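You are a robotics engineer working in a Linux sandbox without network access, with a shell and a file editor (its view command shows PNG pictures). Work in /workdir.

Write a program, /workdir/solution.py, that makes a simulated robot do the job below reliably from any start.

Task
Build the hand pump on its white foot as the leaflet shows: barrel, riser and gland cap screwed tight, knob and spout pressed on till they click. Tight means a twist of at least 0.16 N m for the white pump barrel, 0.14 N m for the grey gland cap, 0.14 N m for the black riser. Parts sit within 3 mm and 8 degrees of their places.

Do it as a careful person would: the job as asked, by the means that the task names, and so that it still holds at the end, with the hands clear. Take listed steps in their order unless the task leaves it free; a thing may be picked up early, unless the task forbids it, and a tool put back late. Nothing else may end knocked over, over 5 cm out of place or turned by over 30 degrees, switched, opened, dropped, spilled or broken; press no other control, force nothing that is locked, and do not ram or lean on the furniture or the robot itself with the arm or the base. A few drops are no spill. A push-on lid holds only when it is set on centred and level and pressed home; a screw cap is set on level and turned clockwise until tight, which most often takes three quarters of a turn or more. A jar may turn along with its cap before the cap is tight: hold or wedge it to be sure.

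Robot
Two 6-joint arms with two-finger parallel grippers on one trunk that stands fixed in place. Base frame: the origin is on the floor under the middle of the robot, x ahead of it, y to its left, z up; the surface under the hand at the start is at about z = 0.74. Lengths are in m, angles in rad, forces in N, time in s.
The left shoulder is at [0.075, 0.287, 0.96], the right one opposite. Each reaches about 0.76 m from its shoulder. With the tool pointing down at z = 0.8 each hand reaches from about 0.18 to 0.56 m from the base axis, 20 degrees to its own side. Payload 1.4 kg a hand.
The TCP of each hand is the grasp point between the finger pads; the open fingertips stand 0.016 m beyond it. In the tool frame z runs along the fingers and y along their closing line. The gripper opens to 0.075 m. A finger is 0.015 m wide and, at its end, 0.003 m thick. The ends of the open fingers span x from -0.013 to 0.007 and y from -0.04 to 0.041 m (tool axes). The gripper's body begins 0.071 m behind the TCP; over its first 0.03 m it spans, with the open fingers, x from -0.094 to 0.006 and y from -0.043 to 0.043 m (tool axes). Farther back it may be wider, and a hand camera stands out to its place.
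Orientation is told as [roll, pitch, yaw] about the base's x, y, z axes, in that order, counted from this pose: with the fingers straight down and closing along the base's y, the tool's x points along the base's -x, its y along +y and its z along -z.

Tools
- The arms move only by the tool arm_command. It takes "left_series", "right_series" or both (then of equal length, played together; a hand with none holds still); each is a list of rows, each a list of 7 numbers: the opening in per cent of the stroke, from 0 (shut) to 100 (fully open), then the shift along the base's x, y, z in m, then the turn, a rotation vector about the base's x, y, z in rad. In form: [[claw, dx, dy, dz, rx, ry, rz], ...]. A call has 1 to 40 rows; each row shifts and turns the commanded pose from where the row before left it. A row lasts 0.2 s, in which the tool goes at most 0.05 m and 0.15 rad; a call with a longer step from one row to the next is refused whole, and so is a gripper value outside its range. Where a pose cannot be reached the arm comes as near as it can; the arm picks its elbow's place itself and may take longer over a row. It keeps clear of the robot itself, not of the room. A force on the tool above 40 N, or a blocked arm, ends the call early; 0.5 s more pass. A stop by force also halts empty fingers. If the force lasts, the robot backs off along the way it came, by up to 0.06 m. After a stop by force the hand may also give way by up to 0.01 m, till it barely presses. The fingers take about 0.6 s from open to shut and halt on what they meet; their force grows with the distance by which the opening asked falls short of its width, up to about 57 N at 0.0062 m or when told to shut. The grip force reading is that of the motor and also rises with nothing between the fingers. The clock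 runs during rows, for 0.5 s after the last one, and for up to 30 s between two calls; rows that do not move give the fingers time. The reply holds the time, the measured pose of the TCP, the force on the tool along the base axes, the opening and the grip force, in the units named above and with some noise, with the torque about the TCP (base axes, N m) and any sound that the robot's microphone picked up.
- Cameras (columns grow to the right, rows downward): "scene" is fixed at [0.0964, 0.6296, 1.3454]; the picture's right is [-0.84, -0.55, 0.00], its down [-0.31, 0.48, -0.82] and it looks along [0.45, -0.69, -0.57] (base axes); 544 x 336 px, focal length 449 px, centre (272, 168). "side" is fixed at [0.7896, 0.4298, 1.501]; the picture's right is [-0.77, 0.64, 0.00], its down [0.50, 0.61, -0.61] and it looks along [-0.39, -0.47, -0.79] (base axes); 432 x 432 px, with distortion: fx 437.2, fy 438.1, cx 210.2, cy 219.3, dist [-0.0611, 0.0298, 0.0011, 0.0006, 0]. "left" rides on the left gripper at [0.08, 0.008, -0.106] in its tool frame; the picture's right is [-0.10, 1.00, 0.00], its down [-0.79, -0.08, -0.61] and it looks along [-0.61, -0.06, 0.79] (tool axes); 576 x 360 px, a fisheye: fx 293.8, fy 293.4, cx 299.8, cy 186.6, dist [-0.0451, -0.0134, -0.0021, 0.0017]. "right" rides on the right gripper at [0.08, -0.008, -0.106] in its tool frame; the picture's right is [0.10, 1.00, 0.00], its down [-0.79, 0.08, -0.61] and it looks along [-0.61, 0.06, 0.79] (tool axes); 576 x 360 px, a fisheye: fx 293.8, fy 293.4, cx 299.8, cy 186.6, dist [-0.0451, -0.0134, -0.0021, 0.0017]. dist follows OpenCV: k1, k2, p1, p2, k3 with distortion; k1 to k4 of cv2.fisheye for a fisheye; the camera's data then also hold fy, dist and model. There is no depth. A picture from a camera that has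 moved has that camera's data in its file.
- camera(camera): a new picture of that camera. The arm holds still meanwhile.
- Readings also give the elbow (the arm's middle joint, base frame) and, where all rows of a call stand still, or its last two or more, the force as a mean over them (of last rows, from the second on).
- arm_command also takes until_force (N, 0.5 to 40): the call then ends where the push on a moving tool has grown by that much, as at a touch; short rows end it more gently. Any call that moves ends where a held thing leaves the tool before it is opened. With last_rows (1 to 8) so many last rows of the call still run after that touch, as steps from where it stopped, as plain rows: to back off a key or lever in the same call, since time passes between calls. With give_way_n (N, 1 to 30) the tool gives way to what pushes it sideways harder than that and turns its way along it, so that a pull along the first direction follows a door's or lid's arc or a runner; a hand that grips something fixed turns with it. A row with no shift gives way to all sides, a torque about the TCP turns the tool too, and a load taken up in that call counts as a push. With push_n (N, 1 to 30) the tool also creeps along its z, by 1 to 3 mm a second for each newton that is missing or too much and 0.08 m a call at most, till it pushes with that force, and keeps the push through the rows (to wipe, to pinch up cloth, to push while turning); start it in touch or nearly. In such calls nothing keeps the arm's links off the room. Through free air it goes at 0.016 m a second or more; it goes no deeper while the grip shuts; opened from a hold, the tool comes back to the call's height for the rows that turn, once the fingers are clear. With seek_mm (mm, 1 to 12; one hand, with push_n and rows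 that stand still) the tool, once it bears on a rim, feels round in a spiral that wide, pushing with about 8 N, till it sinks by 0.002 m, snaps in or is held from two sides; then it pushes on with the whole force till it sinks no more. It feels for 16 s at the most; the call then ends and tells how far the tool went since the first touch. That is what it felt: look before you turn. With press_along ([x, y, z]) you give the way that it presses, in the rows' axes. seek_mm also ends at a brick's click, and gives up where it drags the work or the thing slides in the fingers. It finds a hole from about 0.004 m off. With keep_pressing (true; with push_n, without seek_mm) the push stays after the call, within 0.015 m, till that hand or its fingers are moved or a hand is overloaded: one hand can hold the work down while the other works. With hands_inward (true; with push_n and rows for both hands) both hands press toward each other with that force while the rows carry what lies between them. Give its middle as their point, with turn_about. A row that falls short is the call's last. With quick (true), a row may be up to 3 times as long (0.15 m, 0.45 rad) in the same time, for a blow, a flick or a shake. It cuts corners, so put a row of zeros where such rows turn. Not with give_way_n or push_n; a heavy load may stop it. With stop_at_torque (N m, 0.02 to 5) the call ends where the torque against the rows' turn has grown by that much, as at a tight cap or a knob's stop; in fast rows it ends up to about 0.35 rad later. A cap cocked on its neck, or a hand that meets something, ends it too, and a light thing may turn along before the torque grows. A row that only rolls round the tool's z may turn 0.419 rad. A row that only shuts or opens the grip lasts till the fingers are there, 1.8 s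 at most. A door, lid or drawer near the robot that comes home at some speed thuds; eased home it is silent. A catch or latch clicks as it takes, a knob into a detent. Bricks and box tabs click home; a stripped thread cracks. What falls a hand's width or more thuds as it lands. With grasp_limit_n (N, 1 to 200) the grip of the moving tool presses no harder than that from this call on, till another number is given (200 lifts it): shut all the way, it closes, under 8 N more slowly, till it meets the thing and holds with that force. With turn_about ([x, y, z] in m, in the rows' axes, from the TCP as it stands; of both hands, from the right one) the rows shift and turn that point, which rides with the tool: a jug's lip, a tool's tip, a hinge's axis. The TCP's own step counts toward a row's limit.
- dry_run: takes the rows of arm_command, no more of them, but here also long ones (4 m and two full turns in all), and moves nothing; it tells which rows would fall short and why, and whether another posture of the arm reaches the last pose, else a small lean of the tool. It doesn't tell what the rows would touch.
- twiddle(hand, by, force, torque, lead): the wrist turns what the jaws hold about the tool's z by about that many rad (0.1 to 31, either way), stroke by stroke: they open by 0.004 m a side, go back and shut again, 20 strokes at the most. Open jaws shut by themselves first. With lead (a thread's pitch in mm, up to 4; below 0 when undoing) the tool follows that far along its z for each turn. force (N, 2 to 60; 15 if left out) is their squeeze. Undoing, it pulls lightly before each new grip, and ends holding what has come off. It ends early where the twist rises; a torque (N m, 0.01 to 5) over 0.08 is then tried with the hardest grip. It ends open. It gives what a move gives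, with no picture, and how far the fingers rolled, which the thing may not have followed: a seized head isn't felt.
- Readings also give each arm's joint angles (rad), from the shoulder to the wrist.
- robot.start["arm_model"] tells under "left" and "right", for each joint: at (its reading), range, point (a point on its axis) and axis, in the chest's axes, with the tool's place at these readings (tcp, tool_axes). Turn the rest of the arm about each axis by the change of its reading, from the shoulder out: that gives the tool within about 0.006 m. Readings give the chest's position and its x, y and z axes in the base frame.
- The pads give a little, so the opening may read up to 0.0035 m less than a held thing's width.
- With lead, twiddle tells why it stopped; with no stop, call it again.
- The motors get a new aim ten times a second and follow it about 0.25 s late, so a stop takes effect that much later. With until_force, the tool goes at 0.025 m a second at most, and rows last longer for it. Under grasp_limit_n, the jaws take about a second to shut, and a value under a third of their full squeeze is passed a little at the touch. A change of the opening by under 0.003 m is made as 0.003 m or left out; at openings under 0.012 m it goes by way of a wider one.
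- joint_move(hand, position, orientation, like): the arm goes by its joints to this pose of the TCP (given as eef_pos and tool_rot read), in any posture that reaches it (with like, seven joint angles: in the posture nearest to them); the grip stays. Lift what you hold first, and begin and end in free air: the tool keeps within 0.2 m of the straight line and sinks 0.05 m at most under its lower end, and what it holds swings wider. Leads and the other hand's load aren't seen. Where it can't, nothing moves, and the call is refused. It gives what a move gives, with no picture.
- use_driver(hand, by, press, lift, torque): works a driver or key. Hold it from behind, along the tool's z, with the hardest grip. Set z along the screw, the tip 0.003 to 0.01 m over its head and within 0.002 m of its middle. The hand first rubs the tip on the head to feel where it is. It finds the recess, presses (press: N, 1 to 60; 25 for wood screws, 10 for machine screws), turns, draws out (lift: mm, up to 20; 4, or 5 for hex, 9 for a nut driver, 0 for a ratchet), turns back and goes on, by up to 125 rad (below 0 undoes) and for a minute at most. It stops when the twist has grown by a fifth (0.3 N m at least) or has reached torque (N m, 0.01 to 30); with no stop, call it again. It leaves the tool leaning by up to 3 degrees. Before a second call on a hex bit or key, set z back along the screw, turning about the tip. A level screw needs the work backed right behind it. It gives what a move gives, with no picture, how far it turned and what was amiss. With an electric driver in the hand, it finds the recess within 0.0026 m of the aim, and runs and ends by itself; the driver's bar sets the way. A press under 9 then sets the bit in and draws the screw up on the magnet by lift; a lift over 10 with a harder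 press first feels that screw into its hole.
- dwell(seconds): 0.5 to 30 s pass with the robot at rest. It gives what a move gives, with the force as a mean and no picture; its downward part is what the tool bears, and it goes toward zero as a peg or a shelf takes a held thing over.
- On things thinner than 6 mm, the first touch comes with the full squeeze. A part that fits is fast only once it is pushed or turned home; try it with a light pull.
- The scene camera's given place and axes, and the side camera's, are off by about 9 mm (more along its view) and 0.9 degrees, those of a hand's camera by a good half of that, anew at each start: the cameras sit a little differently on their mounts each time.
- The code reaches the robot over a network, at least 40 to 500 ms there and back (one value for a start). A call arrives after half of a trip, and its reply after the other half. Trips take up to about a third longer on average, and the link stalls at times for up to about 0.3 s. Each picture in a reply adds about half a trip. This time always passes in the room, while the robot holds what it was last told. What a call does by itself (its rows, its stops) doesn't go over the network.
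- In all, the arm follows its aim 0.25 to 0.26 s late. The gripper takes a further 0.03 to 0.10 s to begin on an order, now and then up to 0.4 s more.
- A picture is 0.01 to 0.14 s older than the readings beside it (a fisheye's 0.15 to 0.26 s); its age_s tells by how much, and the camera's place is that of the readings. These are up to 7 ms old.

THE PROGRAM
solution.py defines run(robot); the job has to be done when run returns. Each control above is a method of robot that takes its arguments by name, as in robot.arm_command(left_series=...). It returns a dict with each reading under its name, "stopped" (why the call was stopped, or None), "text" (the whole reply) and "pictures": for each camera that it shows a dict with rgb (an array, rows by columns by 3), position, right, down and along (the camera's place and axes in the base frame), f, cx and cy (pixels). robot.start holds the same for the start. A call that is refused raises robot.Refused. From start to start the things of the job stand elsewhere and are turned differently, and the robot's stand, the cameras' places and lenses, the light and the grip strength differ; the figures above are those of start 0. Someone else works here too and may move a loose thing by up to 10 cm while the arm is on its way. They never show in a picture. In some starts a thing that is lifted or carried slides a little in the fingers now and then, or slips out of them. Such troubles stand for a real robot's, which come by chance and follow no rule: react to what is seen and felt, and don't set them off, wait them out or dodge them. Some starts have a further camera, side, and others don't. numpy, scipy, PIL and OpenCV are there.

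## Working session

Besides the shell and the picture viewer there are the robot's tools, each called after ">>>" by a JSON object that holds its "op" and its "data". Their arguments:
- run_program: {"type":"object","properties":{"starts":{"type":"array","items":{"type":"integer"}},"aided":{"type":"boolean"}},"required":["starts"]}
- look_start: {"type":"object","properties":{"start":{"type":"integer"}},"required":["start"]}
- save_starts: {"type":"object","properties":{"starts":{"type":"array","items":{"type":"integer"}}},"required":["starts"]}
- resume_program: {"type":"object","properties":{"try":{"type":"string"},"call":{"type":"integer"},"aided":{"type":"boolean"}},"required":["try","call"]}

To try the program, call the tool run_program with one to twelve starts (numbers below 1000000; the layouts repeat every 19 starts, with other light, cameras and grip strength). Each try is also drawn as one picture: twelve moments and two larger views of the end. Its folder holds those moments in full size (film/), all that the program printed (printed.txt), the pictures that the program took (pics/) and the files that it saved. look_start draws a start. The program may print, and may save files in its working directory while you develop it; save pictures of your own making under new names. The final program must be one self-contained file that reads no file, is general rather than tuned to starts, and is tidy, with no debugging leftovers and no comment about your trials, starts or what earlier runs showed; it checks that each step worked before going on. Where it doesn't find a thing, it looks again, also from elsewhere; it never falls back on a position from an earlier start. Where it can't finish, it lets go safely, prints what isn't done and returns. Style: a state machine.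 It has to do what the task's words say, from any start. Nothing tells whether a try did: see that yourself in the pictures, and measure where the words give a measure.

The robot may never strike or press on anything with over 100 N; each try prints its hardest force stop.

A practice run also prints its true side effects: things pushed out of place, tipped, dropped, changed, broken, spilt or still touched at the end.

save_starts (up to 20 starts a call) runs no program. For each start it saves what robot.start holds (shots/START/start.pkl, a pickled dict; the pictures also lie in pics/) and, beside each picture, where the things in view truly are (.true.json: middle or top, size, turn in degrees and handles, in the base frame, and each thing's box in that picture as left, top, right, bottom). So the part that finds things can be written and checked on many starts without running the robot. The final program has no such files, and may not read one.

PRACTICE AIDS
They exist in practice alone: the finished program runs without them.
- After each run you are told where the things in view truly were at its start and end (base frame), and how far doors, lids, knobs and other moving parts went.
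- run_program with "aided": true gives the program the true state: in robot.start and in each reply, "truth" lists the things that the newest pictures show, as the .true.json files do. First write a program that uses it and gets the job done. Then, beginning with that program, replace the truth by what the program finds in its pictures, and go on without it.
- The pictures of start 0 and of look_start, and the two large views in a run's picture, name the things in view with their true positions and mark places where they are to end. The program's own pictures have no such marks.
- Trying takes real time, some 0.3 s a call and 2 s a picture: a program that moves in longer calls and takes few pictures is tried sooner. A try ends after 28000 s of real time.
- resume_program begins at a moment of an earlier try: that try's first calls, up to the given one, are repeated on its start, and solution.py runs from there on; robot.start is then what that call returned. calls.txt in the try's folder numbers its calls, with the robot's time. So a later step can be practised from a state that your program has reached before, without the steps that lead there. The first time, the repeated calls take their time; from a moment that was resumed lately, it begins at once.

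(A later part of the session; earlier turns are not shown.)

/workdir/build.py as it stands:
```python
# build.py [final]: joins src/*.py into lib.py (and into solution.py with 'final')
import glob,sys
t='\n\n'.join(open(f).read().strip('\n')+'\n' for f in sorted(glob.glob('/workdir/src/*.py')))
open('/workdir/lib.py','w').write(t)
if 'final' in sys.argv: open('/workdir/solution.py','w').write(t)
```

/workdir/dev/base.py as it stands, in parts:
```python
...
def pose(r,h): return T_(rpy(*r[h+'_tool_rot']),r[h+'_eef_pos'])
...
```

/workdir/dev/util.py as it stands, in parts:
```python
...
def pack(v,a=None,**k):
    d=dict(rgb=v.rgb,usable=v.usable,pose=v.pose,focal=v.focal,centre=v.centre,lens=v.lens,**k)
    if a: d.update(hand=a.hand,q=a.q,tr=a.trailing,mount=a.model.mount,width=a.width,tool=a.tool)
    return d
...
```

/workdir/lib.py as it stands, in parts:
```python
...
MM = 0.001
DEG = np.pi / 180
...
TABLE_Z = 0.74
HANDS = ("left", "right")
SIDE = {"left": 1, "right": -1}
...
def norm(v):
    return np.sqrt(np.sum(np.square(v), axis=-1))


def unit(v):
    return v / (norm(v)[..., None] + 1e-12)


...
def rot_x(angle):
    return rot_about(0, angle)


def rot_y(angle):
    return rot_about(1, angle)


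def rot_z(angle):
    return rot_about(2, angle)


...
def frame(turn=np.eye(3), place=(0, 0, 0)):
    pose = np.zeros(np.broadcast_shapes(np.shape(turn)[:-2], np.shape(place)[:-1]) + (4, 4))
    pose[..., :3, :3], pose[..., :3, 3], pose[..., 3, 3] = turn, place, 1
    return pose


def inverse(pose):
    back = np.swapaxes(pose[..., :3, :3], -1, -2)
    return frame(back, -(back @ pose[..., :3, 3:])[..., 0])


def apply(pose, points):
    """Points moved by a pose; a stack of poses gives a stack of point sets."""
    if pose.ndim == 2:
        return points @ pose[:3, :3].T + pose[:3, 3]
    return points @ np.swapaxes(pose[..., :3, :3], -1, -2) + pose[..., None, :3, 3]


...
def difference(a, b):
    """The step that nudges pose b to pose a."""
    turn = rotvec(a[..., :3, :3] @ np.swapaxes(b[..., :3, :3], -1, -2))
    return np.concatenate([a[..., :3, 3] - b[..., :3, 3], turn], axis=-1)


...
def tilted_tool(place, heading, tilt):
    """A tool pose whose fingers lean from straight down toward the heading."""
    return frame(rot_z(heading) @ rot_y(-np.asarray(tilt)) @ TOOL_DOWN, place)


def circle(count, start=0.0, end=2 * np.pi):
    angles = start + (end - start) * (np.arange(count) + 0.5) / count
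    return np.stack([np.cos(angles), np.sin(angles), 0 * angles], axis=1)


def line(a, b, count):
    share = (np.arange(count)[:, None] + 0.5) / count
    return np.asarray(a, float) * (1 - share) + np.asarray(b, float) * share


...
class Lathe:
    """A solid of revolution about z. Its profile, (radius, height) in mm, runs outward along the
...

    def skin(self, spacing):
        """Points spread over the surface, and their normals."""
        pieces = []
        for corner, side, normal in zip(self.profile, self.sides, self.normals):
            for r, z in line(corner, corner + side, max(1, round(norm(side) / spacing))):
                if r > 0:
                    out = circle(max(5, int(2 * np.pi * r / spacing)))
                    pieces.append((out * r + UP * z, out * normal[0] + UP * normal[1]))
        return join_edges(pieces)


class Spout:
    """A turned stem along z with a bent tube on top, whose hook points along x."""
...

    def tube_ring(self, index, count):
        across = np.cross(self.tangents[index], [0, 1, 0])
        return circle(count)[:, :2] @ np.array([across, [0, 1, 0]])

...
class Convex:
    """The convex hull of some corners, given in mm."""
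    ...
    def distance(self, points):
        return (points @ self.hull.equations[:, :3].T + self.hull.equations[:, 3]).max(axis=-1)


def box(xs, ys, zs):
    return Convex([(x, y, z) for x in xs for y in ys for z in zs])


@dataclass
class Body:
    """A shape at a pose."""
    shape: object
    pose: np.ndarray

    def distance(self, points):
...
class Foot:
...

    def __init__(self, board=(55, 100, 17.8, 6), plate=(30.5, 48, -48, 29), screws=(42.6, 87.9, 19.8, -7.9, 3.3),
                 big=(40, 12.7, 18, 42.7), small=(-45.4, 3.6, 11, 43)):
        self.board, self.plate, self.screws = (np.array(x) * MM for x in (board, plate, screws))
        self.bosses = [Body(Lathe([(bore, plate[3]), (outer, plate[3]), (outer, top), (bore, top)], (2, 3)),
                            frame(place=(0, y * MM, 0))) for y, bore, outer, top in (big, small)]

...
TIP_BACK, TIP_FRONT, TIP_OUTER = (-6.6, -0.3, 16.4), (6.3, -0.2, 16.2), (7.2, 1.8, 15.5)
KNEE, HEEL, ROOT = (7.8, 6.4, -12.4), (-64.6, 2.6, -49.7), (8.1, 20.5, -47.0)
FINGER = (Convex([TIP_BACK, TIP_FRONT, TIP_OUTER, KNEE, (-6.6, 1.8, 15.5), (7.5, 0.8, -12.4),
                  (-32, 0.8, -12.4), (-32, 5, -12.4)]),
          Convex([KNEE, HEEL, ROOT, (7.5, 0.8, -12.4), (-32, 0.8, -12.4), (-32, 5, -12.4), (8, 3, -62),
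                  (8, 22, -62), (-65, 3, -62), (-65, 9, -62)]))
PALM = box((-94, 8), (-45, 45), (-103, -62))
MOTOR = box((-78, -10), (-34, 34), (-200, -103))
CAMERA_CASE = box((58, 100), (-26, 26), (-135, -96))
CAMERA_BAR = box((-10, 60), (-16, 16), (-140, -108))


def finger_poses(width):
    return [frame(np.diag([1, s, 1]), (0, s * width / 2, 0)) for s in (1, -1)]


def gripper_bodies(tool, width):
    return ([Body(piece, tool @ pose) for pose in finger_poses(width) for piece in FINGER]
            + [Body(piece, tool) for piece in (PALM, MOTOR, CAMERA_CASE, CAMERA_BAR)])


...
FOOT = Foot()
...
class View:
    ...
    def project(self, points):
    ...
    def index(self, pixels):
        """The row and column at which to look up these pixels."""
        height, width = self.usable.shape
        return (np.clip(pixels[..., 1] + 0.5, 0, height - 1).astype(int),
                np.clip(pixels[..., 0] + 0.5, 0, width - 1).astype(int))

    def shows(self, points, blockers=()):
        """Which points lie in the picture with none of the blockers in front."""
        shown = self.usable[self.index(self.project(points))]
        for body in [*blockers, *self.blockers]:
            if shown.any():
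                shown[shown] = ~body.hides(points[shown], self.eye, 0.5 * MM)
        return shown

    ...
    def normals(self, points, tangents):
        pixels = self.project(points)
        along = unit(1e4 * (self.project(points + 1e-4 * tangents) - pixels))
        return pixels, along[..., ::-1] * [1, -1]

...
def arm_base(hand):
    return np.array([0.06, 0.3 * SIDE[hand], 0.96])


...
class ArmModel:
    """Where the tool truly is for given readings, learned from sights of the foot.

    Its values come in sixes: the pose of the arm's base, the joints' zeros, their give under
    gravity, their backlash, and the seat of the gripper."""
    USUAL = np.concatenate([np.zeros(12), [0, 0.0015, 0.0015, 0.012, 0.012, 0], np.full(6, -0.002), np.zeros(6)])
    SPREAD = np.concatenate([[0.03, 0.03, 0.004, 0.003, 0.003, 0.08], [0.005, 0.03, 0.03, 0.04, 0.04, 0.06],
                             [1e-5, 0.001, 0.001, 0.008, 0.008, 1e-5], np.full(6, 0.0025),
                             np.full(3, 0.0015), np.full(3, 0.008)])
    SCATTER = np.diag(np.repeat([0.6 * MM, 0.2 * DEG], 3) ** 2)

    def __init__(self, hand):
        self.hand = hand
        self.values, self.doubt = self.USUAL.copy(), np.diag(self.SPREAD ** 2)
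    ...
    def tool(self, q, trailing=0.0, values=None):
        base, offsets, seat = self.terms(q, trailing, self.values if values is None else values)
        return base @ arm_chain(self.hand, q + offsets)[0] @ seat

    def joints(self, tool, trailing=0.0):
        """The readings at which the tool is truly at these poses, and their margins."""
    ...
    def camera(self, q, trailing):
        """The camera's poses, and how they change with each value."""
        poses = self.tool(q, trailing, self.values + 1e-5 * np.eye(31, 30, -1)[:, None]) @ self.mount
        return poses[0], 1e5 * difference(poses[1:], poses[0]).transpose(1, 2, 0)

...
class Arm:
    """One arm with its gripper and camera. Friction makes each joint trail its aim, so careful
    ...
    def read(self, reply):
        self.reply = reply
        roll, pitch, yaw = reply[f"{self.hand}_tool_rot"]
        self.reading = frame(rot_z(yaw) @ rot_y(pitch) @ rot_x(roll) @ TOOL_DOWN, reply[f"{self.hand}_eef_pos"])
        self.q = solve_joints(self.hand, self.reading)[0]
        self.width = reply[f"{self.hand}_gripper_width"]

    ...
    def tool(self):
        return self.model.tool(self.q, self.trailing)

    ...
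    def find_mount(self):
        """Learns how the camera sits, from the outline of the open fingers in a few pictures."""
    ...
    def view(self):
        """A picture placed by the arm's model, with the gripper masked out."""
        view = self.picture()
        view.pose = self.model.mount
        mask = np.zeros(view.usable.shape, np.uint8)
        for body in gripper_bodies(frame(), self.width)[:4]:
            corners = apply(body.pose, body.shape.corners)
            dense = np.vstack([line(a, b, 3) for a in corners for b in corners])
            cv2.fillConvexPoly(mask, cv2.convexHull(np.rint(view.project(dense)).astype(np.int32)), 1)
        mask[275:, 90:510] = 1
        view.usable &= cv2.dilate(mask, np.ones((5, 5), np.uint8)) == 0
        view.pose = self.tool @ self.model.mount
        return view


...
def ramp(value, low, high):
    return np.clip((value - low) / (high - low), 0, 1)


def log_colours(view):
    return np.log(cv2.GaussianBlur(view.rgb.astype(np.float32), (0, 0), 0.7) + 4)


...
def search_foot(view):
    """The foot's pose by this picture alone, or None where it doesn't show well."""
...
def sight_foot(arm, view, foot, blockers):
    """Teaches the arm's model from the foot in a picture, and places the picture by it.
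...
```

View /workdir/v/a.png

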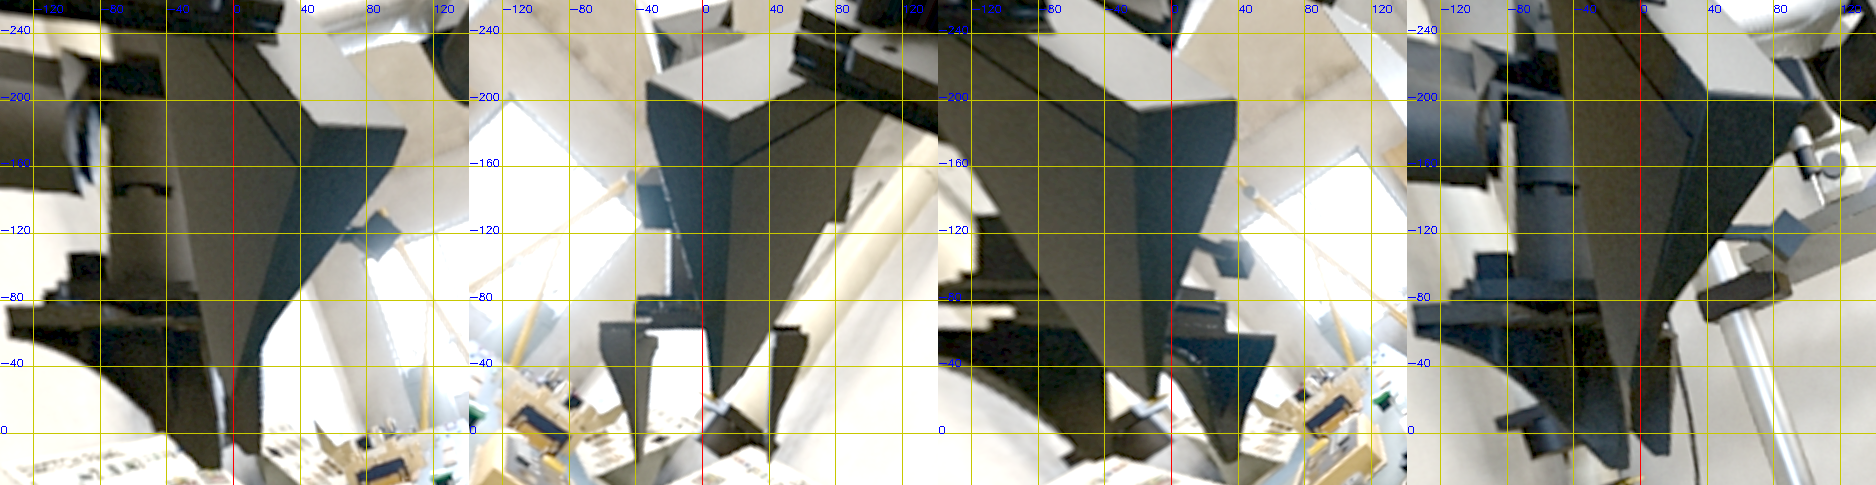

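```bash
cd /workdir; python - <<'E'
p='src/25_models.py';t=open(p).read()
a=t.index("    def __init__(self, board=");b=t.index("        self.board, self.plate, self.screws")
t=t[:a]+'''    def __init__(self, board=(54.9, 100, 18, 6), plate=(30.7, 48, -48, 29.1), screws=(42.9, 88.1, 20, -8.1, 3.6),
                 big=(39.9, 13, 17, 43.4), small=(-45.2, 3.9, 10.7, 43.6)):
'''+t[b:]
a=t.index("FINGER = (");b=t.index("def finger_poses")
t=t[:a]+'''FINGER = (Convex([TIP_BACK, TIP_FRONT, TIP_OUTER, KNEE, (-6.6, 1.8, 15.5), (7.5, 0.8, -12.4),
                  (-32, 0.8, -12.4), (-32, 5, -12.4)]),
          Convex([KNEE, HEEL, ROOT, (7.5, 0.8, -12.4), (-32, 0.8, -12.4), (-32, 5, -12.4), (8, 3, -47),
                  (-64.6, 18, -49.7)]),
          Convex([(x, y, z) for x, z in ((-58, -40), (-96, -51), (-96, -66), (8, -66), (8, -47)) for y in (3, 23)]))
PALM = box((-96, 8), (-44, 44), (-90, -62))
MOTOR = box((-78, -10), (-34, 34), (-200, -90))
CAMERA_CASE = Convex([(x, y, z) for x, z in ((91, -97), (69, -114), (107, -119), (86, -135)) for y in (-22, 22)])
CAMERA_BAR = box((-10, 75), (-16, 16), (-128, -116))
GRIPPER_BODY = (PALM, MOTOR, CAMERA_CASE, CAMERA_BAR)


'''+t[b:]
t=t.replace("for piece in (PALM, MOTOR, CAMERA_CASE, CAMERA_BAR)])","for piece in GRIPPER_BODY])")
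open(p,'w').write(t)
p='src/20_shapes.py';t=open(p).read()
t=t.replace('''        return (points @ self.hull.equations[:, :3].T + self.hull.equations[:, 3]).max(axis=-1)
''','''        return (points @ self.hull.equations[:, :3].T + self.hull.equations[:, 3]).max(axis=-1)

    def surface(self, spacing):
        """Points spread over the surface, corners first."""
        faces = self.corners[self.hull.simplices]
        ribs = np.vstack([line(face[i - 1], face[i], 24) for face in faces for i in range(3)])
        inner = np.vstack([line(face[0], end, 12) for face in faces for end in line(face[1], face[2], 12)])
        points = list(self.corners)
        for point in np.vstack([ribs, inner]):
            if norm(np.array(points) - point).min() > spacing:
                points.append(point)
        return np.array(points)
''')
t=t.replace('''    def skin(self, spacing):
        """Points spread over the surface, and their normals."""''','''    def resting_turns(self):
        """How it can lie on a table: upright, or on any other side of its convex outline."""
        outline = np.vstack([self.profile, self.profile * [-1, 1]])
        hull = ConvexHull(outline)
        tilts = [np.arctan2(abs(outward), -upward) for (outward, upward, _), (a, b) in zip(hull.equations, hull.simplices)
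                 if outward > -1e-6 and norm(outline[a] - outline[b]) > 6.5 * MM]
        return [rot_y(tilt) for tilt in sorted(tilts)]

    def skin(self, spacing):
        """Points spread over the surface, and their normals."""''')
t=t.replace('''    def tube_ring(self''','''    def resting_turns(self):
        return [rot_x(side * 93 * DEG) @ rot_z(-side * 1.5 * DEG) for side in (1, -1)]

    def tube_ring(self''')
open(p,'w').write(t)
p='src/45_motion.py';t=open(p).read()
t=t.replace("self.width)[:4]:","self.width)[:2 * len(FINGER)]:").replace("mask[275:, 90:510] = 1","mask[300:, 90:510] = 1")
t=t.replace("np.concatenate([np.zeros(12), [0, 0.0015, 0.0015, 0.012, 0.012, 0], np.full(6, -0.002), np.zeros(6)])","""np.concatenate([np.zeros(6), [0, -0.015, 0, 0.03, 0, 0], [0, 0.0015, 0.0015, 0.012, 0.012, 0],
                            [0.001, 0, -0.001, -0.001, 0, 0], np.zeros(6)])""")
open(p,'w').write(t)
E
cat > src/27_parts.py <<'E'
# ---------------------------------------------------------------------------- the parts

@dataclass(eq=False)
class Part:
    """A part of the pump. Its frame has the origin under its middle and z up, as it is built in.

    colours  the colour classes that it shows
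    bands    where the fingers may take it: (lowest, highest, radius) in mm
    seat     where its origin ends, in mm in the foot's frame
    entry    how far above the seat it first meets what it goes on or in, in mm
    joint    "loose", "screw" or "click"
    """
    name: str
    shape: object
    colours: tuple
    bands: tuple
    seat: tuple
    entry: float
    joint: str = "loose"
    rests: list = field(init=False)

    def __post_init__(self):
        self.bands, self.seat, self.entry = np.array(self.bands) * MM, np.array(self.seat) * MM, self.entry * MM
        self.skin, self.skin_normals = self.shape.skin(2.5 * MM)
        self.round = isinstance(self.shape, Lathe)
        self.rests = []
        for turn in self.shape.resting_turns():
            middle, lowest = turn @ self.shape.middle, (self.shape.skin(MM)[0] @ turn[2]).min()
            self.rests.append(frame(turn, (-middle[0], -middle[1], TABLE_Z - lowest)))


def valve(radius, bevel):
    return Lathe([(0, 0), (1.8, 0), (3.15, 1.35), (3.15, 13), (radius, 13), (radius, 22.9 - bevel),
                  (radius - bevel, 22.9), (0, 22.9)], (4,))


BIG_BOSS, SMALL_BOSS = 39.9, -45.2
STRAINER = Part("green strainer",
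                Lathe([(3.85, 0), (11.4, 0), (12.7, 1.3), (12.7, 14), (14.9, 14), (14.9, 21.8), (3.85, 21.8)], (4, 5, 6)),
                ("green",), [(14, 22, 15)], (0, BIG_BOSS, 30), 14)
INLET_VALVE = Part("red inlet valve", valve(12.4, 1.75), ("red",), [(13, 21.5, 12.5)], (0, BIG_BOSS, 39), 13)
OUTLET_VALVE = Part("yellow outlet valve", valve(8, 2.2), ("yellow",), [(13, 21, 8)], (0, SMALL_BOSS, 31), 13)
BARREL = Part("white barrel",
              Lathe([(19.3, 0), (24.4, 0), (25.1, 0.7), (25.1, 15.2), (22, 18.9), (22, 72), (21.4, 73), (21.4, 84),
                     (20.8, 84.7), (17.7, 84.7), (17.7, 20), (19.3, 15)], (0, 9)),
              ("white",), [(22, 72, 22)], (0, BIG_BOSS, 30), 31, "screw")
RISER = Part("black riser",
             Lathe([(13, 0), (15.9, 0), (16.9, 1), (16.9, 27.2), (13, 34.5), (13, 51.3), (12.2, 52.1), (7, 52.1),
                    (7, 30), (13, 26)], (7,)),
             ("black",), [(2, 27, 17), (35, 51, 13)], (0, SMALL_BOSS, 30), 24, "screw")
PLUNGER = Part("plunger",
               Lathe([(0, 0), (16.3, 0), (17, 0.7), (17, 13.2), (16.3, 13.9), (4.85, 13.9), (4.85, 83.7), (4.3, 84.2),
                      (0, 84.2)], (5,)),
               ("black", "metal"), [(18, 83, 5)], (0, BIG_BOSS, 62), 53)
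CAP = Part("grey gland cap",
           Lathe([(22, 0), (27, 0), (27, 16.1), (25, 18.1), (5.8, 18.1), (5.8, 13), (22, 13)], (0, 4)),
           ("grey",), [(1, 16, 27)], (0, BIG_BOSS, 102), 32, "screw")
KNOB = Part("blue knob",
            Lathe([(5, 0), (9.7, 0), (9.7, 9), (17.3, 11.8), (17.85, 12.7), (17.85, 21), (14.6, 25.6), (0, 25.6),
                   (0, 14), (5, 14)], (0,)),
            ("blue",), [(12.5, 21, 18)], (0, BIG_BOSS, 134), 13, "click")
SPOUT = Part("spout",
             Spout(Lathe([(0, 0), (5, 0), (5.7, 0.7), (5.7, 16), (9.3, 16), (9.3, 27), (5.8, 27), (5.8, 65.5),
                          (0, 65.5)], (4, 5)), 5.8, 23.5, 175, 4.3),
             ("metal",), [(28, 65, 6)], (0, SMALL_BOSS, 66), 16, "click")
PARTS = (STRAINER, INLET_VALVE, OUTLET_VALVE, BARREL, RISER, PLUNGER, CAP, KNOB, SPOUT)
E
cat > src/55_colours.py <<'E'
# ---------------------------------------------------------------------------- colours and free space

class Palette:
    """Sorts one camera's pixels into colour classes, judged against the white foot and the table."""

    def __init__(self):
        self.whites, self.tables = [], []

    def learn(self, view, foot, blockers):
        colours = log_colours(view)
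        plate = np.vstack([line((x, -25 * MM, 29 * MM), (x, 15 * MM, 29 * MM), 12) for x in (-0.012, 0, 0.012)])
        around = np.vstack([circle(80) * [0.08 + k, 0.125 + k, 0] for k in np.arange(0, 0.08, 0.01)])
        for points, found in ((plate, self.whites), (around, self.tables)):
            placed = apply(foot, points)
            shown = view.shows(placed, blockers)
            if shown.mean() > 0.4:
                red, green, blue = colours[view.index(view.project(placed[shown]))].T
                tints = np.stack([red - green, blue - green], axis=1)[green < np.log(245)]
                if len(tints) > 10:
                    near = norm(tints[:, None] - tints[::3]) < 0.04
                    found.append(tints[near[:, near.sum(axis=0).argmax()]].mean(axis=0))

    def sort(self, view):
        """Gives the view a map for each class, from 0 to 1."""
        table = np.median(self.tables, axis=0)
        white = np.median(self.whites, axis=0) if self.whites else table + [0.13, -0.04]
        gap = max(white[0] - table[0], 0.08)
        red, green, blue = np.moveaxis(log_colours(view) - np.float32([white[0], 0, white[1]]), -1, 0)
        redder, bluer = red - green + white[0] - table[0], blue - green + white[1] - table[1]
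        tinted = (redder < 0.42 * gap) & (redder > -0.16) & (abs(bluer) < 0.11) & view.usable
        weights = tinted / (ndimage.uniform_filter(tinted.astype(np.float32), 5) + 1e-6) < 1.05
        typical = np.median(green[tinted & weights]) if (tinted & weights).sum() > 500 else np.median(green)
        light = green - typical
        bare = tinted & (light > -0.85) & (light < 0.6)
        bare = cv2.morphologyEx(cv2.medianBlur(bare.astype(np.uint8), 3), cv2.MORPH_OPEN, np.ones((4, 4), np.uint8))
        plain = (1 - bare) * ramp(np.hypot(red - green, blue - green), 0.26, 0.16)
        classes = dict(table=bare, green=ramp(green - np.maximum(red + 0.2, blue), 0.1, 0.22),
                       red=ramp(red - np.maximum(green, blue), 0.4, 0.6), blue=ramp(blue - red, 0.45, 0.65),
                       yellow=ramp(green - blue, 0.7, 1.0) * ramp(red - green, 0.3, 0.2),
                       white=plain * ramp(light, 0.0, 0.3), black=ramp(light, -0.45, -0.8) * (1 - bare),
                       grey=plain * ramp(light, -1.0, -0.6) * ramp(light, 0.75, 0.5), metal=plain * ramp(light, -1.3, -0.7))
        view.classes = {name: (255 * share * view.usable).astype(np.uint8) for name, share in classes.items()}


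def silhouette(view, bodies, grow):
    mask = np.zeros(view.usable.shape, np.uint8)
    for body in bodies:
        corners = body.shape.corners if isinstance(body.shape, Convex) else body.shape.skin(4 * MM)[0]
        pixels = view.project(apply(body.pose, corners))
        if isinstance(body.shape, Convex):
            cv2.fillConvexPoly(mask, cv2.convexHull(np.rint(pixels).astype(np.int32)), 1)
        else:
            dots = np.zeros_like(mask)
            dots[view.index(pixels)] = 1
            size = int(3 * MM * view.focal[0] / max(norm(body.pose[:3, 3] - view.eye), 0.08)) + 1
            mask |= cv2.dilate(dots, np.ones((2 * size + 1,) * 2, np.uint8))
    return cv2.dilate(mask, np.ones((2 * grow + 1,) * 2, np.uint8)) > 0
E
cat > src/70_bench.py <<'E'
class Bench:
    def __init__(self, robot):
        self.arms = {hand: Arm(robot, hand) for hand in HANDS}
        self.palettes = {hand: Palette() for hand in HANDS}
        self.foot = None
E
python build.py; cat > solution.py <<'E'
import sys;sys.path.insert(0,'/workdir/dev')
from util import *
import builtins
LOG=open("log.txt","w")
def print(*a): builtins.print(*a,file=LOG,flush=True)
CORN=np.vstack([s.corners for s in (FINGER[0],FINGER[2],PALM,CAMERA_CASE)])
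def sight_poses(a,target,foot,dist=(.2,.32),seed=0,beta=(12,34)):
    g=np.random.default_rng(seed);N=2500;b=arm_base(a.hand);rad=np.arctan2(*(target-b)[1::-1])
    R=tilted_tool([0,0,0],rad+g.uniform(-1,1,N),g.uniform(0,60,N)*DEG)[:,:3,:3]@rot_z(g.uniform(-1.2,1.2,N))
    be=g.uniform(*beta,N)*DEG;d=np.stack([-np.sin(be),g.uniform(-.25,.25,N),np.cos(be)],1)
    loc=a.model.mount[:3,3]+unit(d)*g.uniform(*dist,N)[:,None]
    T=frame(R,target-(R@loc[...,None])[...,0]);q,m=a.model.joints(T);P=apply(inverse(foot)@T,CORN)
    k=(m>.06)&(P[...,2].min(1)>.12)&(P[...,0].max(1)<.12);return T[k],q[k]
def run(robot):
    A={h:Arm(robot,h) for h in HANDS};log=[];foot=None
    def go(a,p,hd,t):
        s=SIDE[a.hand];q,m=a.model.joints(tilted_tool([p[0],p[1]*s,p[2]],hd*s*DEG,t*DEG));assert m>0,(p,m)
        a.run([q])
    def via(a,q):
        up=np.array([0,-.12,0,0,0,0]);a.run([a.q+up,q+up,q])
    for h in HANDS: go(A[h],(.3,.36,.97),0,0)
    for h in HANDS:
        a=A[h]
        go(a,(.42,.28,.93),0,15);print(h,a.find_mount())
        for p,hd,t in[((.42,.28,.93),0,15),((.42,.08,.94),-15,20),((.44,.14,.93),-45,25)]:
            go(a,p,hd,t);v=a.view()
            if foot is None:
                p=search_foot(v)
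                if p is not None: foot=frame(rot_z(np.arctan2(p[1,0],p[0,0])),[p[0,3],p[1,3],TABLE_Z])
            ok=foot is not None and sight_foot(a,v,foot,[]);log.append(pack(v,a,ok=ok,what='s'))
        T,Q=sight_poses(a,apply(foot,FOOT.middle),foot);_,J=a.model.camera(Q,0*Q);print(len(Q))
        for i in range(6):
            S=J@a.model.doubt@J.transpose(0,2,1)+a.model.SCATTER*3;k=(np.linalg.slogdet(S)[1]).argmax()
            via(a,Q[k]);v=a.view();p0=v.pose;ok=sight_foot(a,v,foot,[]);log.append(pack(v,a,ok=ok,what='c'))
            e=(v.pose@inverse(p0)@a.tool)[:3,3]-a.tool[:3,3];print(ok,(e*1e3).round(1),(difference(v.pose,p0)[3:]/DEG).round(2))
            J[k]*=0
        for x,y in((.14,.04),(.12,.25),(-.06,.25)):
            c=apply(foot,np.array([x,y*SIDE[h],0]));T,Q=sight_poses(a,c,foot,(.24,.32),beta=(18,30))
            if len(Q):
                k=unit((T@a.model.mount)[:,:3,3]-c)[:,2].argmax();via(a,Q[k]);v=a.view();ok=sight_foot(a,v,foot,[]);log.append(pack(v,a,ok=ok,what='e'));print('e',ok)
        print(a.model.values.reshape(5,6))
        via(a,a.model.joints(tilted_tool([.3,.36*SIDE[h],.97],0,0))[0])
    pickle.dump((foot,log,{h:A[h].model for h in HANDS}),open('log.pkl','wb'))
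E
python -c "
from lib import *
for p in PARTS: print(p.name,[round(np.arccos(r[2,2])/DEG) for r in p.rests],len(p.skin))"
```

```text
green strainer [0, 80, 90, 180] 560
red inlet valve [52, 90, 180] 297
yellow outlet valve [67, 90, 180] 165
white barrel [0, 90, 93, 180] 3713
black riser [0, 90, 99, 180] 1458
plunger [0, 90, 100, 180] 926
grey gland cap [0, 90, 180] 1402
blue knob [0, 57, 90, 180] 684
spout [93, 93] 856
```

>>> {"op": "run_program", "data": {"starts": [20,21,23,24,27,29,31,32]}}

```text
start 20: the program ran to its end; ended at 154 s after 59 calls; force stops 0; side effects: none; picture: runs/010_start20/film.png
truly, at the start (base frame, m): green strainer middle [0.468, 0.392, 0.751], turned -128.0 degrees; red inlet valve middle [0.42, -0.138, 0.751], turned 165.0 degrees; yellow outlet valve middle [0.438, 0.038, 0.751], turned 149.0 degrees; pump plunger middle [0.573, 0.293, 0.782], turned -99.0 degrees; white pump barrel middle [0.731, 0.104, 0.764], turned -118.0 degrees; black riser middle [0.603, -0.034, 0.757], turned -84.0 degrees; grey gland cap middle [0.472, 0.313, 0.749], turned -79.0 degrees; blue pump knob middle [0.471, 0.174, 0.753], turned -28.0 degrees; swivel spout middle [0.485, 0.121, 0.748], turned 32.0 degrees; blue blade fuse middle [0.485, -0.395, 0.754], turned -90.0 degrees; red blade fuse middle [0.485, -0.347, 0.754], turned -90.0 degrees; orange blade fuse middle [0.485, -0.443, 0.754], turned -90.0 degrees; black dust cap middle [0.505, -0.265, 0.75], turned -90.0 degrees; round charger middle [0.585, -0.27, 0.757], turned -90.0 degrees; switch panel fascia middle [0.62, -0.48, 0.782], turned -90.0 degrees; battery voltmeter middle [0.66, -0.27, 0.754], turned -90.0 degrees
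truly, at the end (base frame, m): green strainer middle [0.468, 0.392, 0.751], turned -128.0 degrees; red inlet valve middle [0.42, -0.138, 0.751], turned 165.0 degrees; yellow outlet valve middle [0.438, 0.038, 0.751], turned 149.0 degrees; pump plunger middle [0.573, 0.293, 0.782], turned -99.0 degrees; white pump barrel middle [0.731, 0.104, 0.764], turned -118.0 degrees; black riser middle [0.603, -0.034, 0.757], turned -84.0 degrees; grey gland cap middle [0.472, 0.313, 0.749], turned -79.0 degrees; blue pump knob middle [0.471, 0.174, 0.753], turned -28.0 degrees; swivel spout middle [0.485, 0.121, 0.748], turned 32.0 degrees; red blade fuse middle [0.485, -0.347, 0.754], turned -90.0 degrees; blue blade fuse middle [0.485, -0.395, 0.754], turned -90.0 degrees; orange blade fuse middle [0.485, -0.443, 0.754], turned -90.0 degrees; black dust cap middle [0.505, -0.265, 0.75], turned -90.0 degrees; round charger middle [0.585, -0.27, 0.757], turned -90.0 degrees; switch panel fascia middle [0.62, -0.48, 0.782], turned -90.0 degrees; battery voltmeter middle [0.66, -0.27, 0.754], turned -90.0 degrees

start 21: the program ran to its end; ended at 154 s after 58 calls; force stops 0; side effects: none; picture: runs/010_start21/film.png
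truly, at the start (base frame, m): green strainer middle [0.589, 0.021, 0.751], turned 178.0 degrees; red inlet valve middle [0.538, -0.233, 0.751], turned 53.0 degrees; yellow outlet valve middle [0.297, -0.117, 0.751], turned 31.0 degrees; pump plunger middle [0.687, -0.165, 0.782], turned 155.0 degrees; white pump barrel middle [0.384, -0.055, 0.764], turned -128.0 degrees; black riser middle [0.394, -0.253, 0.757], turned -149.0 degrees; grey gland cap middle [0.527, 0.049, 0.749], turned -46.0 degrees; blue pump knob middle [0.659, 0.086, 0.753], turned 115.0 degrees; swivel spout middle [0.427, -0.345, 0.748], turned 101.0 degrees; round charger middle [0.187, -0.428, 0.757], turned -135.0 degrees; black dust cap middle [0.134, -0.368, 0.75], turned -135.0 degrees; battery voltmeter middle [0.24, -0.481, 0.754], turned -135.0 degrees; leaflet middle [0.626, -0.448, 0.873], turned -129.0 degrees
truly, at the end (base frame, m): green strainer middle [0.589, 0.021, 0.751], turned 178.0 degrees; red inlet valve middle [0.538, -0.233, 0.751], turned 53.0 degrees; yellow outlet valve middle [0.297, -0.117, 0.751], turned 31.0 degrees; pump plunger middle [0.687, -0.165, 0.782], turned 155.0 degrees; white pump barrel middle [0.384, -0.055, 0.764], turned -128.0 degrees; black riser middle [0.394, -0.253, 0.757], turned -149.0 degrees; grey gland cap middle [0.527, 0.049, 0.749], turned -46.0 degrees; blue pump knob middle [0.659, 0.086, 0.753], turned 115.0 degrees; swivel spout middle [0.427, -0.345, 0.748], turned 101.0 degrees; battery voltmeter middle [0.24, -0.481, 0.754], turned -135.0 degrees; round charger middle [0.187, -0.428, 0.757], turned -135.0 degrees; black dust cap middle [0.134, -0.368, 0.75], turned -135.0 degrees; leaflet middle [0.626, -0.448, 0.873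], turned -129.0 degrees; switch panel fascia middle [0.064, -0.601, 0.782], turned -135.0 degrees; leaflet middle [0.268, -0.763, 0.873], turned -135.0 degrees

start 23: the program ran to its end; ended at 143 s after 59 calls; force stops 0; side effects: none; picture: runs/010_start23/film.png
truly, at the start (base frame, m): green strainer middle [0.442, -0.293, 0.751], turned -146.0 degrees; red inlet valve middle [0.443, 0.001, 0.751], turned -95.0 degrees; yellow outlet valve middle [0.498, 0.075, 0.751], turned -94.0 degrees; pump plunger middle [0.565, 0.147, 0.782], turned 143.0 degrees; white pump barrel middle [0.745, 0.23, 0.764], turned 174.0 degrees; black riser middle [0.433, -0.195, 0.757], turned 48.0 degrees; grey gland cap middle [0.452, -0.058, 0.749], turned 177.0 degrees; blue pump knob middle [0.498, 0.158, 0.753], turned 85.0 degrees; swivel spout middle [0.508, -0.305, 0.748], turned -54.0 degrees; red blade fuse middle [0.485, -0.497, 0.754], turned -90.0 degrees; blue blade fuse middle [0.485, -0.545, 0.754], turned -90.0 degrees; orange blade fuse middle [0.485, -0.593, 0.754], turned -90.0 degrees; black dust cap middle [0.505, -0.415, 0.75], turned -90.0 degrees; round charger middle [0.585, -0.42, 0.757], turned -90.0 degrees; switch panel fascia middle [0.62, -0.63, 0.782], turned -90.0 degrees
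truly, at the end (base frame, m): green strainer middle [0.442, -0.293, 0.751], turned -146.0 degrees; red inlet valve middle [0.443, 0.001, 0.751], turned -95.0 degrees; yellow outlet valve middle [0.498, 0.075, 0.751], turned -94.0 degrees; pump plunger middle [0.565, 0.147, 0.782], turned 143.0 degrees; white pump barrel middle [0.745, 0.23, 0.764], turned 174.0 degrees; black riser middle [0.433, -0.195, 0.757], turned 48.0 degrees; grey gland cap middle [0.452, -0.058, 0.749], turned 177.0 degrees; blue pump knob middle [0.498, 0.158, 0.753], turned 85.0 degrees; swivel spout middle [0.508, -0.305, 0.748], turned -54.0 degrees; black dust cap middle [0.505, -0.415, 0.75], turned -90.0 degrees; blue blade fuse middle [0.485, -0.545, 0.754], turned -90.0 degrees; round charger middle [0.585, -0.42, 0.757], turned -90.0 degrees; orange blade fuse middle [0.485, -0.593, 0.754], turned -90.0 degrees; battery voltmeter middle [0.66, -0.42, 0.754], turned -90.0 degrees; switch panel fascia middle [0.62, -0.63, 0.782], turned -90.0 degrees

start 24: the program ran to its end; ended at 140 s after 58 calls; force stops 0; side effects: none; picture: runs/010_start24/film.png
truly, at the start (base frame, m): green strainer middle [0.536, -0.17, 0.751], turned 66.0 degrees; red inlet valve middle [0.394, -0.018, 0.751], turned 79.0 degrees; yellow outlet valve middle [0.469, 0.024, 0.748], turned 83.0 degrees; pump plunger middle [0.649, 0.034, 0.782], turned -49.0 degrees; white pump barrel middle [0.55, 0.175, 0.764], turned 131.0 degrees; black riser middle [0.44, -0.095, 0.757], turned 7.0 degrees; grey gland cap middle [0.446, 0.169, 0.749], turned 3.0 degrees; blue pump knob middle [0.675, 0.219, 0.753], turned 36.0 degrees; swivel spout middle [0.616, -0.317, 0.748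], turned 53.0 degrees; black dust cap middle [0.455, -0.415, 0.75], turned -90.0 degrees; round charger middle [0.535, -0.42, 0.757], turned -90.0 degrees; red blade fuse middle [0.435, -0.497, 0.754], turned -90.0 degrees
truly, at the end (base frame, m): green strainer middle [0.536, -0.17, 0.751], turned 66.0 degrees; red inlet valve middle [0.394, -0.018, 0.751], turned 79.0 degrees; yellow outlet valve middle [0.469, 0.024, 0.748], turned 83.0 degrees; pump plunger middle [0.649, 0.034, 0.782], turned -49.0 degrees; white pump barrel middle [0.55, 0.175, 0.764], turned 131.0 degrees; black riser middle [0.44, -0.095, 0.757], turned 7.0 degrees; grey gland cap middle [0.446, 0.169, 0.749], turned 3.0 degrees; blue pump knob middle [0.675, 0.219, 0.753], turned 36.0 degrees; swivel spout middle [0.616, -0.317, 0.748], turned 53.0 degrees; black dust cap middle [0.455, -0.415, 0.75], turned -90.0 degrees; red blade fuse middle [0.435, -0.497, 0.754], turned -90.0 degrees; round charger middle [0.535, -0.42, 0.757], turned -90.0 degrees; blue blade fuse middle [0.435, -0.545, 0.754], turned -90.0 degrees; orange blade fuse middle [0.435, -0.593, 0.754], turned -90.0 degrees; battery voltmeter middle [0.61, -0.42, 0.754], turned -90.0 degrees; switch panel fascia middle [0.57, -0.63, 0.782], turned -90.0 degrees

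start 27: the program ran to its end; ended at 137 s after 58 calls; force stops 0; side effects: none; picture: runs/010_start27/film.png
truly, at the start (base frame, m): green strainer middle [0.675, -0.072, 0.751], turned -156.0 degrees; red inlet valve middle [0.404, -0.047, 0.751], turned -62.0 degrees; yellow outlet valve middle [0.47, -0.305, 0.751], turned 154.0 degrees; pump plunger middle [0.342, -0.099, 0.782], turned 72.0 degrees; white pump barrel middle [0.561, -0.219, 0.764], turned -54.0 degrees; black riser middle [0.399, -0.293, 0.757], turned -45.0 degrees; grey gland cap middle [0.566, 0.104, 0.749], turned 116.0 degrees; blue pump knob middle [0.588, -0.048, 0.753], turned -118.0 degrees; swivel spout middle [0.377, -0.387, 0.748], turned -29.0 degrees; round charger middle [0.187, -0.428, 0.757], turned -135.0 degrees; black dust cap middle [0.134, -0.368, 0.75], turned -135.0 degrees; battery voltmeter middle [0.24, -0.481, 0.754], turned -135.0 degrees
truly, at the end (base frame, m): green strainer middle [0.675, -0.072, 0.751], turned -156.0 degrees; red inlet valve middle [0.404, -0.047, 0.751], turned -62.0 degrees; yellow outlet valve middle [0.47, -0.305, 0.751], turned 154.0 degrees; pump plunger middle [0.342, -0.099, 0.782], turned 72.0 degrees; white pump barrel middle [0.561, -0.219, 0.764], turned -54.0 degrees; black riser middle [0.399, -0.293, 0.757], turned -45.0 degrees; grey gland cap middle [0.566, 0.104, 0.749], turned 116.0 degrees; blue pump knob middle [0.588, -0.048, 0.753], turned -118.0 degrees; swivel spout middle [0.377, -0.387, 0.748], turned -29.0 degrees; round charger middle [0.187, -0.428, 0.757], turned -135.0 degrees; battery voltmeter middle [0.24, -0.481, 0.754], turned -135.0 degrees; black dust cap middle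 [0.134, -0.368, 0.75], turned -135.0 degrees; switch panel fascia middle [0.064, -0.601, 0.782], turned -135.0 degrees; leaflet middle [0.268, -0.763, 0.873], turned -135.0 degrees

start 29: the program ran to its end; ended at 155 s after 58 calls; force stops 0; side effects: none; picture: runs/010_start29/film.png
truly, at the start (base frame, m): green strainer middle [0.478, 0.181, 0.751], turned -125.0 degrees; red inlet valve middle [0.361, -0.202, 0.751], turned 127.0 degrees; yellow outlet valve middle [0.566, -0.277, 0.751], turned -45.0 degrees; pump plunger middle [0.631, -0.072, 0.782], turned 137.0 degrees; white pump barrel middle [0.652, 0.088, 0.764], turned -28.0 degrees; black riser middle [0.535, 0.004, 0.757], turned 93.0 degrees; grey gland cap middle [0.373, -0.046, 0.749], turned -130.0 degrees; blue pump knob middle [0.406, 0.045, 0.753], turned 102.0 degrees; swivel spout middle [0.578, -0.108, 0.748], turned -99.0 degrees; black dust cap middle [0.405, -0.515, 0.75], turned -90.0 degrees
truly, at the end (base frame, m): green strainer middle [0.478, 0.181, 0.751], turned -125.0 degrees; red inlet valve middle [0.361, -0.202, 0.751], turned 127.0 degrees; yellow outlet valve middle [0.566, -0.277, 0.751], turned -45.0 degrees; pump plunger middle [0.631, -0.072, 0.782], turned 137.0 degrees; white pump barrel middle [0.652, 0.088, 0.764], turned -28.0 degrees; black riser middle [0.535, 0.004, 0.757], turned 93.0 degrees; grey gland cap middle [0.373, -0.046, 0.749], turned -130.0 degrees; blue pump knob middle [0.406, 0.045, 0.753], turned 102.0 degrees; swivel spout middle [0.578, -0.108, 0.748], turned -99.0 degrees; black dust cap middle [0.405, -0.515, 0.75], turned -90.0 degrees; round charger middle [0.485, -0.52, 0.757], turned -90.0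 degrees; red blade fuse middle [0.385, -0.597, 0.754], turned -90.0 degrees; blue blade fuse middle [0.385, -0.645, 0.754], turned -90.0 degrees; battery voltmeter middle [0.56, -0.52, 0.754], turned -90.0 degrees; orange blade fuse middle [0.385, -0.693, 0.754], turned -90.0 degrees

start 31: the program ran to its end; ended at 151 s after 58 calls; force stops 0; side effects: none; picture: runs/010_start31/film.png
truly, at the start (base frame, m): green strainer middle [0.326, 0.199, 0.751], turned -123.0 degrees; red inlet valve middle [0.37, 0.047, 0.751], turned -2.0 degrees; yellow outlet valve middle [0.371, 0.116, 0.751], turned -24.0 degrees; pump plunger middle [0.413, 0.238, 0.782], turned 143.0 degrees; white pump barrel middle [0.462, 0.379, 0.764], turned -176.0 degrees; black riser middle [0.536, -0.032, 0.757], turned -177.0 degrees; grey gland cap middle [0.521, 0.305, 0.749], turned -8.0 degrees; blue pump knob middle [0.604, 0.268, 0.753], turned 113.0 degrees; swivel spout middle [0.547, -0.166, 0.748], turned 5.0 degrees; black dust cap middle [0.405, -0.265, 0.75], turned -90.0 degrees; round charger middle [0.485, -0.27, 0.757], turned -90.0 degrees; red blade fuse middle [0.385, -0.347, 0.754], turned -90.0 degrees; battery voltmeter middle [0.56, -0.27, 0.754], turned -90.0 degrees; blue blade fuse middle [0.385, -0.395, 0.754], turned -90.0 degrees
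truly, at the end (base frame, m): green strainer middle [0.326, 0.199, 0.751], turned -123.0 degrees; red inlet valve middle [0.37, 0.047, 0.751], turned -2.0 degrees; yellow outlet valve middle [0.371, 0.116, 0.751], turned -24.0 degrees; pump plunger middle [0.413, 0.238, 0.782], turned 143.0 degrees; white pump barrel middle [0.462, 0.379, 0.764], turned -176.0 degrees; black riser middle [0.536, -0.032, 0.757], turned -177.0 degrees; grey gland cap middle [0.521, 0.305, 0.749], turned -8.0 degrees; blue pump knob middle [0.604, 0.268, 0.753], turned 113.0 degrees; swivel spout middle [0.547, -0.166, 0.748], turned 5.0 degrees; red blade fuse middle [0.385, -0.347, 0.754], turned -90.0 degrees; blue blade fuse middle [0.385, -0.395, 0.754], turned -90.0 degrees; orange blade fuse middle [0.385, -0.443, 0.754], turned -90.0 degrees; black dust cap middle [0.405, -0.265, 0.75], turned -90.0 degrees; round charger middle [0.485, -0.27, 0.757], turned -90.0 degrees; switch panel fascia middle [0.52, -0.48, 0.782], turned -90.0 degrees; battery voltmeter middle [0.56, -0.27, 0.754], turned -90.0 degrees

start 32: the program ran to its end; ended at 161 s after 59 calls; force stops 0; side effects: none; picture: runs/010_start32/film.png
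truly, at the start (base frame, m): green strainer middle [0.534, -0.209, 0.751], turned 112.0 degrees; red inlet valve middle [0.654, -0.075, 0.751], turned -120.0 degrees; yellow outlet valve middle [0.578, -0.365, 0.751], turned 70.0 degrees; pump plunger middle [0.451, -0.042, 0.782], turned -66.0 degrees; white pump barrel middle [0.65, 0.079, 0.764], turned -102.0 degrees; black riser middle [0.612, -0.205, 0.757], turned 148.0 degrees; grey gland cap middle [0.5, 0.167, 0.749], turned -91.0 degrees; blue pump knob middle [0.453, 0.238, 0.753], turned 27.0 degrees; swivel spout middle [0.368, -0.313, 0.746], turned 117.0 degrees; black dust cap middle [0.455, -0.415, 0.75], turned -90.0 degrees; round charger middle [0.535, -0.42, 0.757], turned -90.0 degrees; red blade fuse middle [0.435, -0.497, 0.754], turned -90.0 degrees
truly, at the end (base frame, m): green strainer middle [0.534, -0.209, 0.751], turned 112.0 degrees; red inlet valve middle [0.654, -0.075, 0.751], turned -120.0 degrees; yellow outlet valve middle [0.578, -0.365, 0.751], turned 70.0 degrees; pump plunger middle [0.451, -0.042, 0.782], turned -66.0 degrees; white pump barrel middle [0.65, 0.079, 0.764], turned -102.0 degrees; black riser middle [0.612, -0.205, 0.757], turned 148.0 degrees; grey gland cap middle [0.5, 0.167, 0.749], turned -91.0 degrees; blue pump knob middle [0.453, 0.238, 0.753], turned 27.0 degrees; swivel spout middle [0.368, -0.313, 0.746], turned 117.0 degrees; black dust cap middle [0.455, -0.415, 0.75], turned -90.0 degrees; red blade fuse middle [0.435, -0.497, 0.754], turned -90.0 degrees; blue blade fuse middle [0.435, -0.545, 0.754], turned -90.0 degrees; round charger middle [0.535, -0.42, 0.757], turned -90.0 degrees; orange blade fuse middle [0.435, -0.593, 0.754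], turned -90.0 degrees; battery voltmeter middle [0.61, -0.42, 0.754], turned -90.0 degrees; switch panel fascia middle [0.57, -0.63, 0.782], turned -90.0 degrees
```

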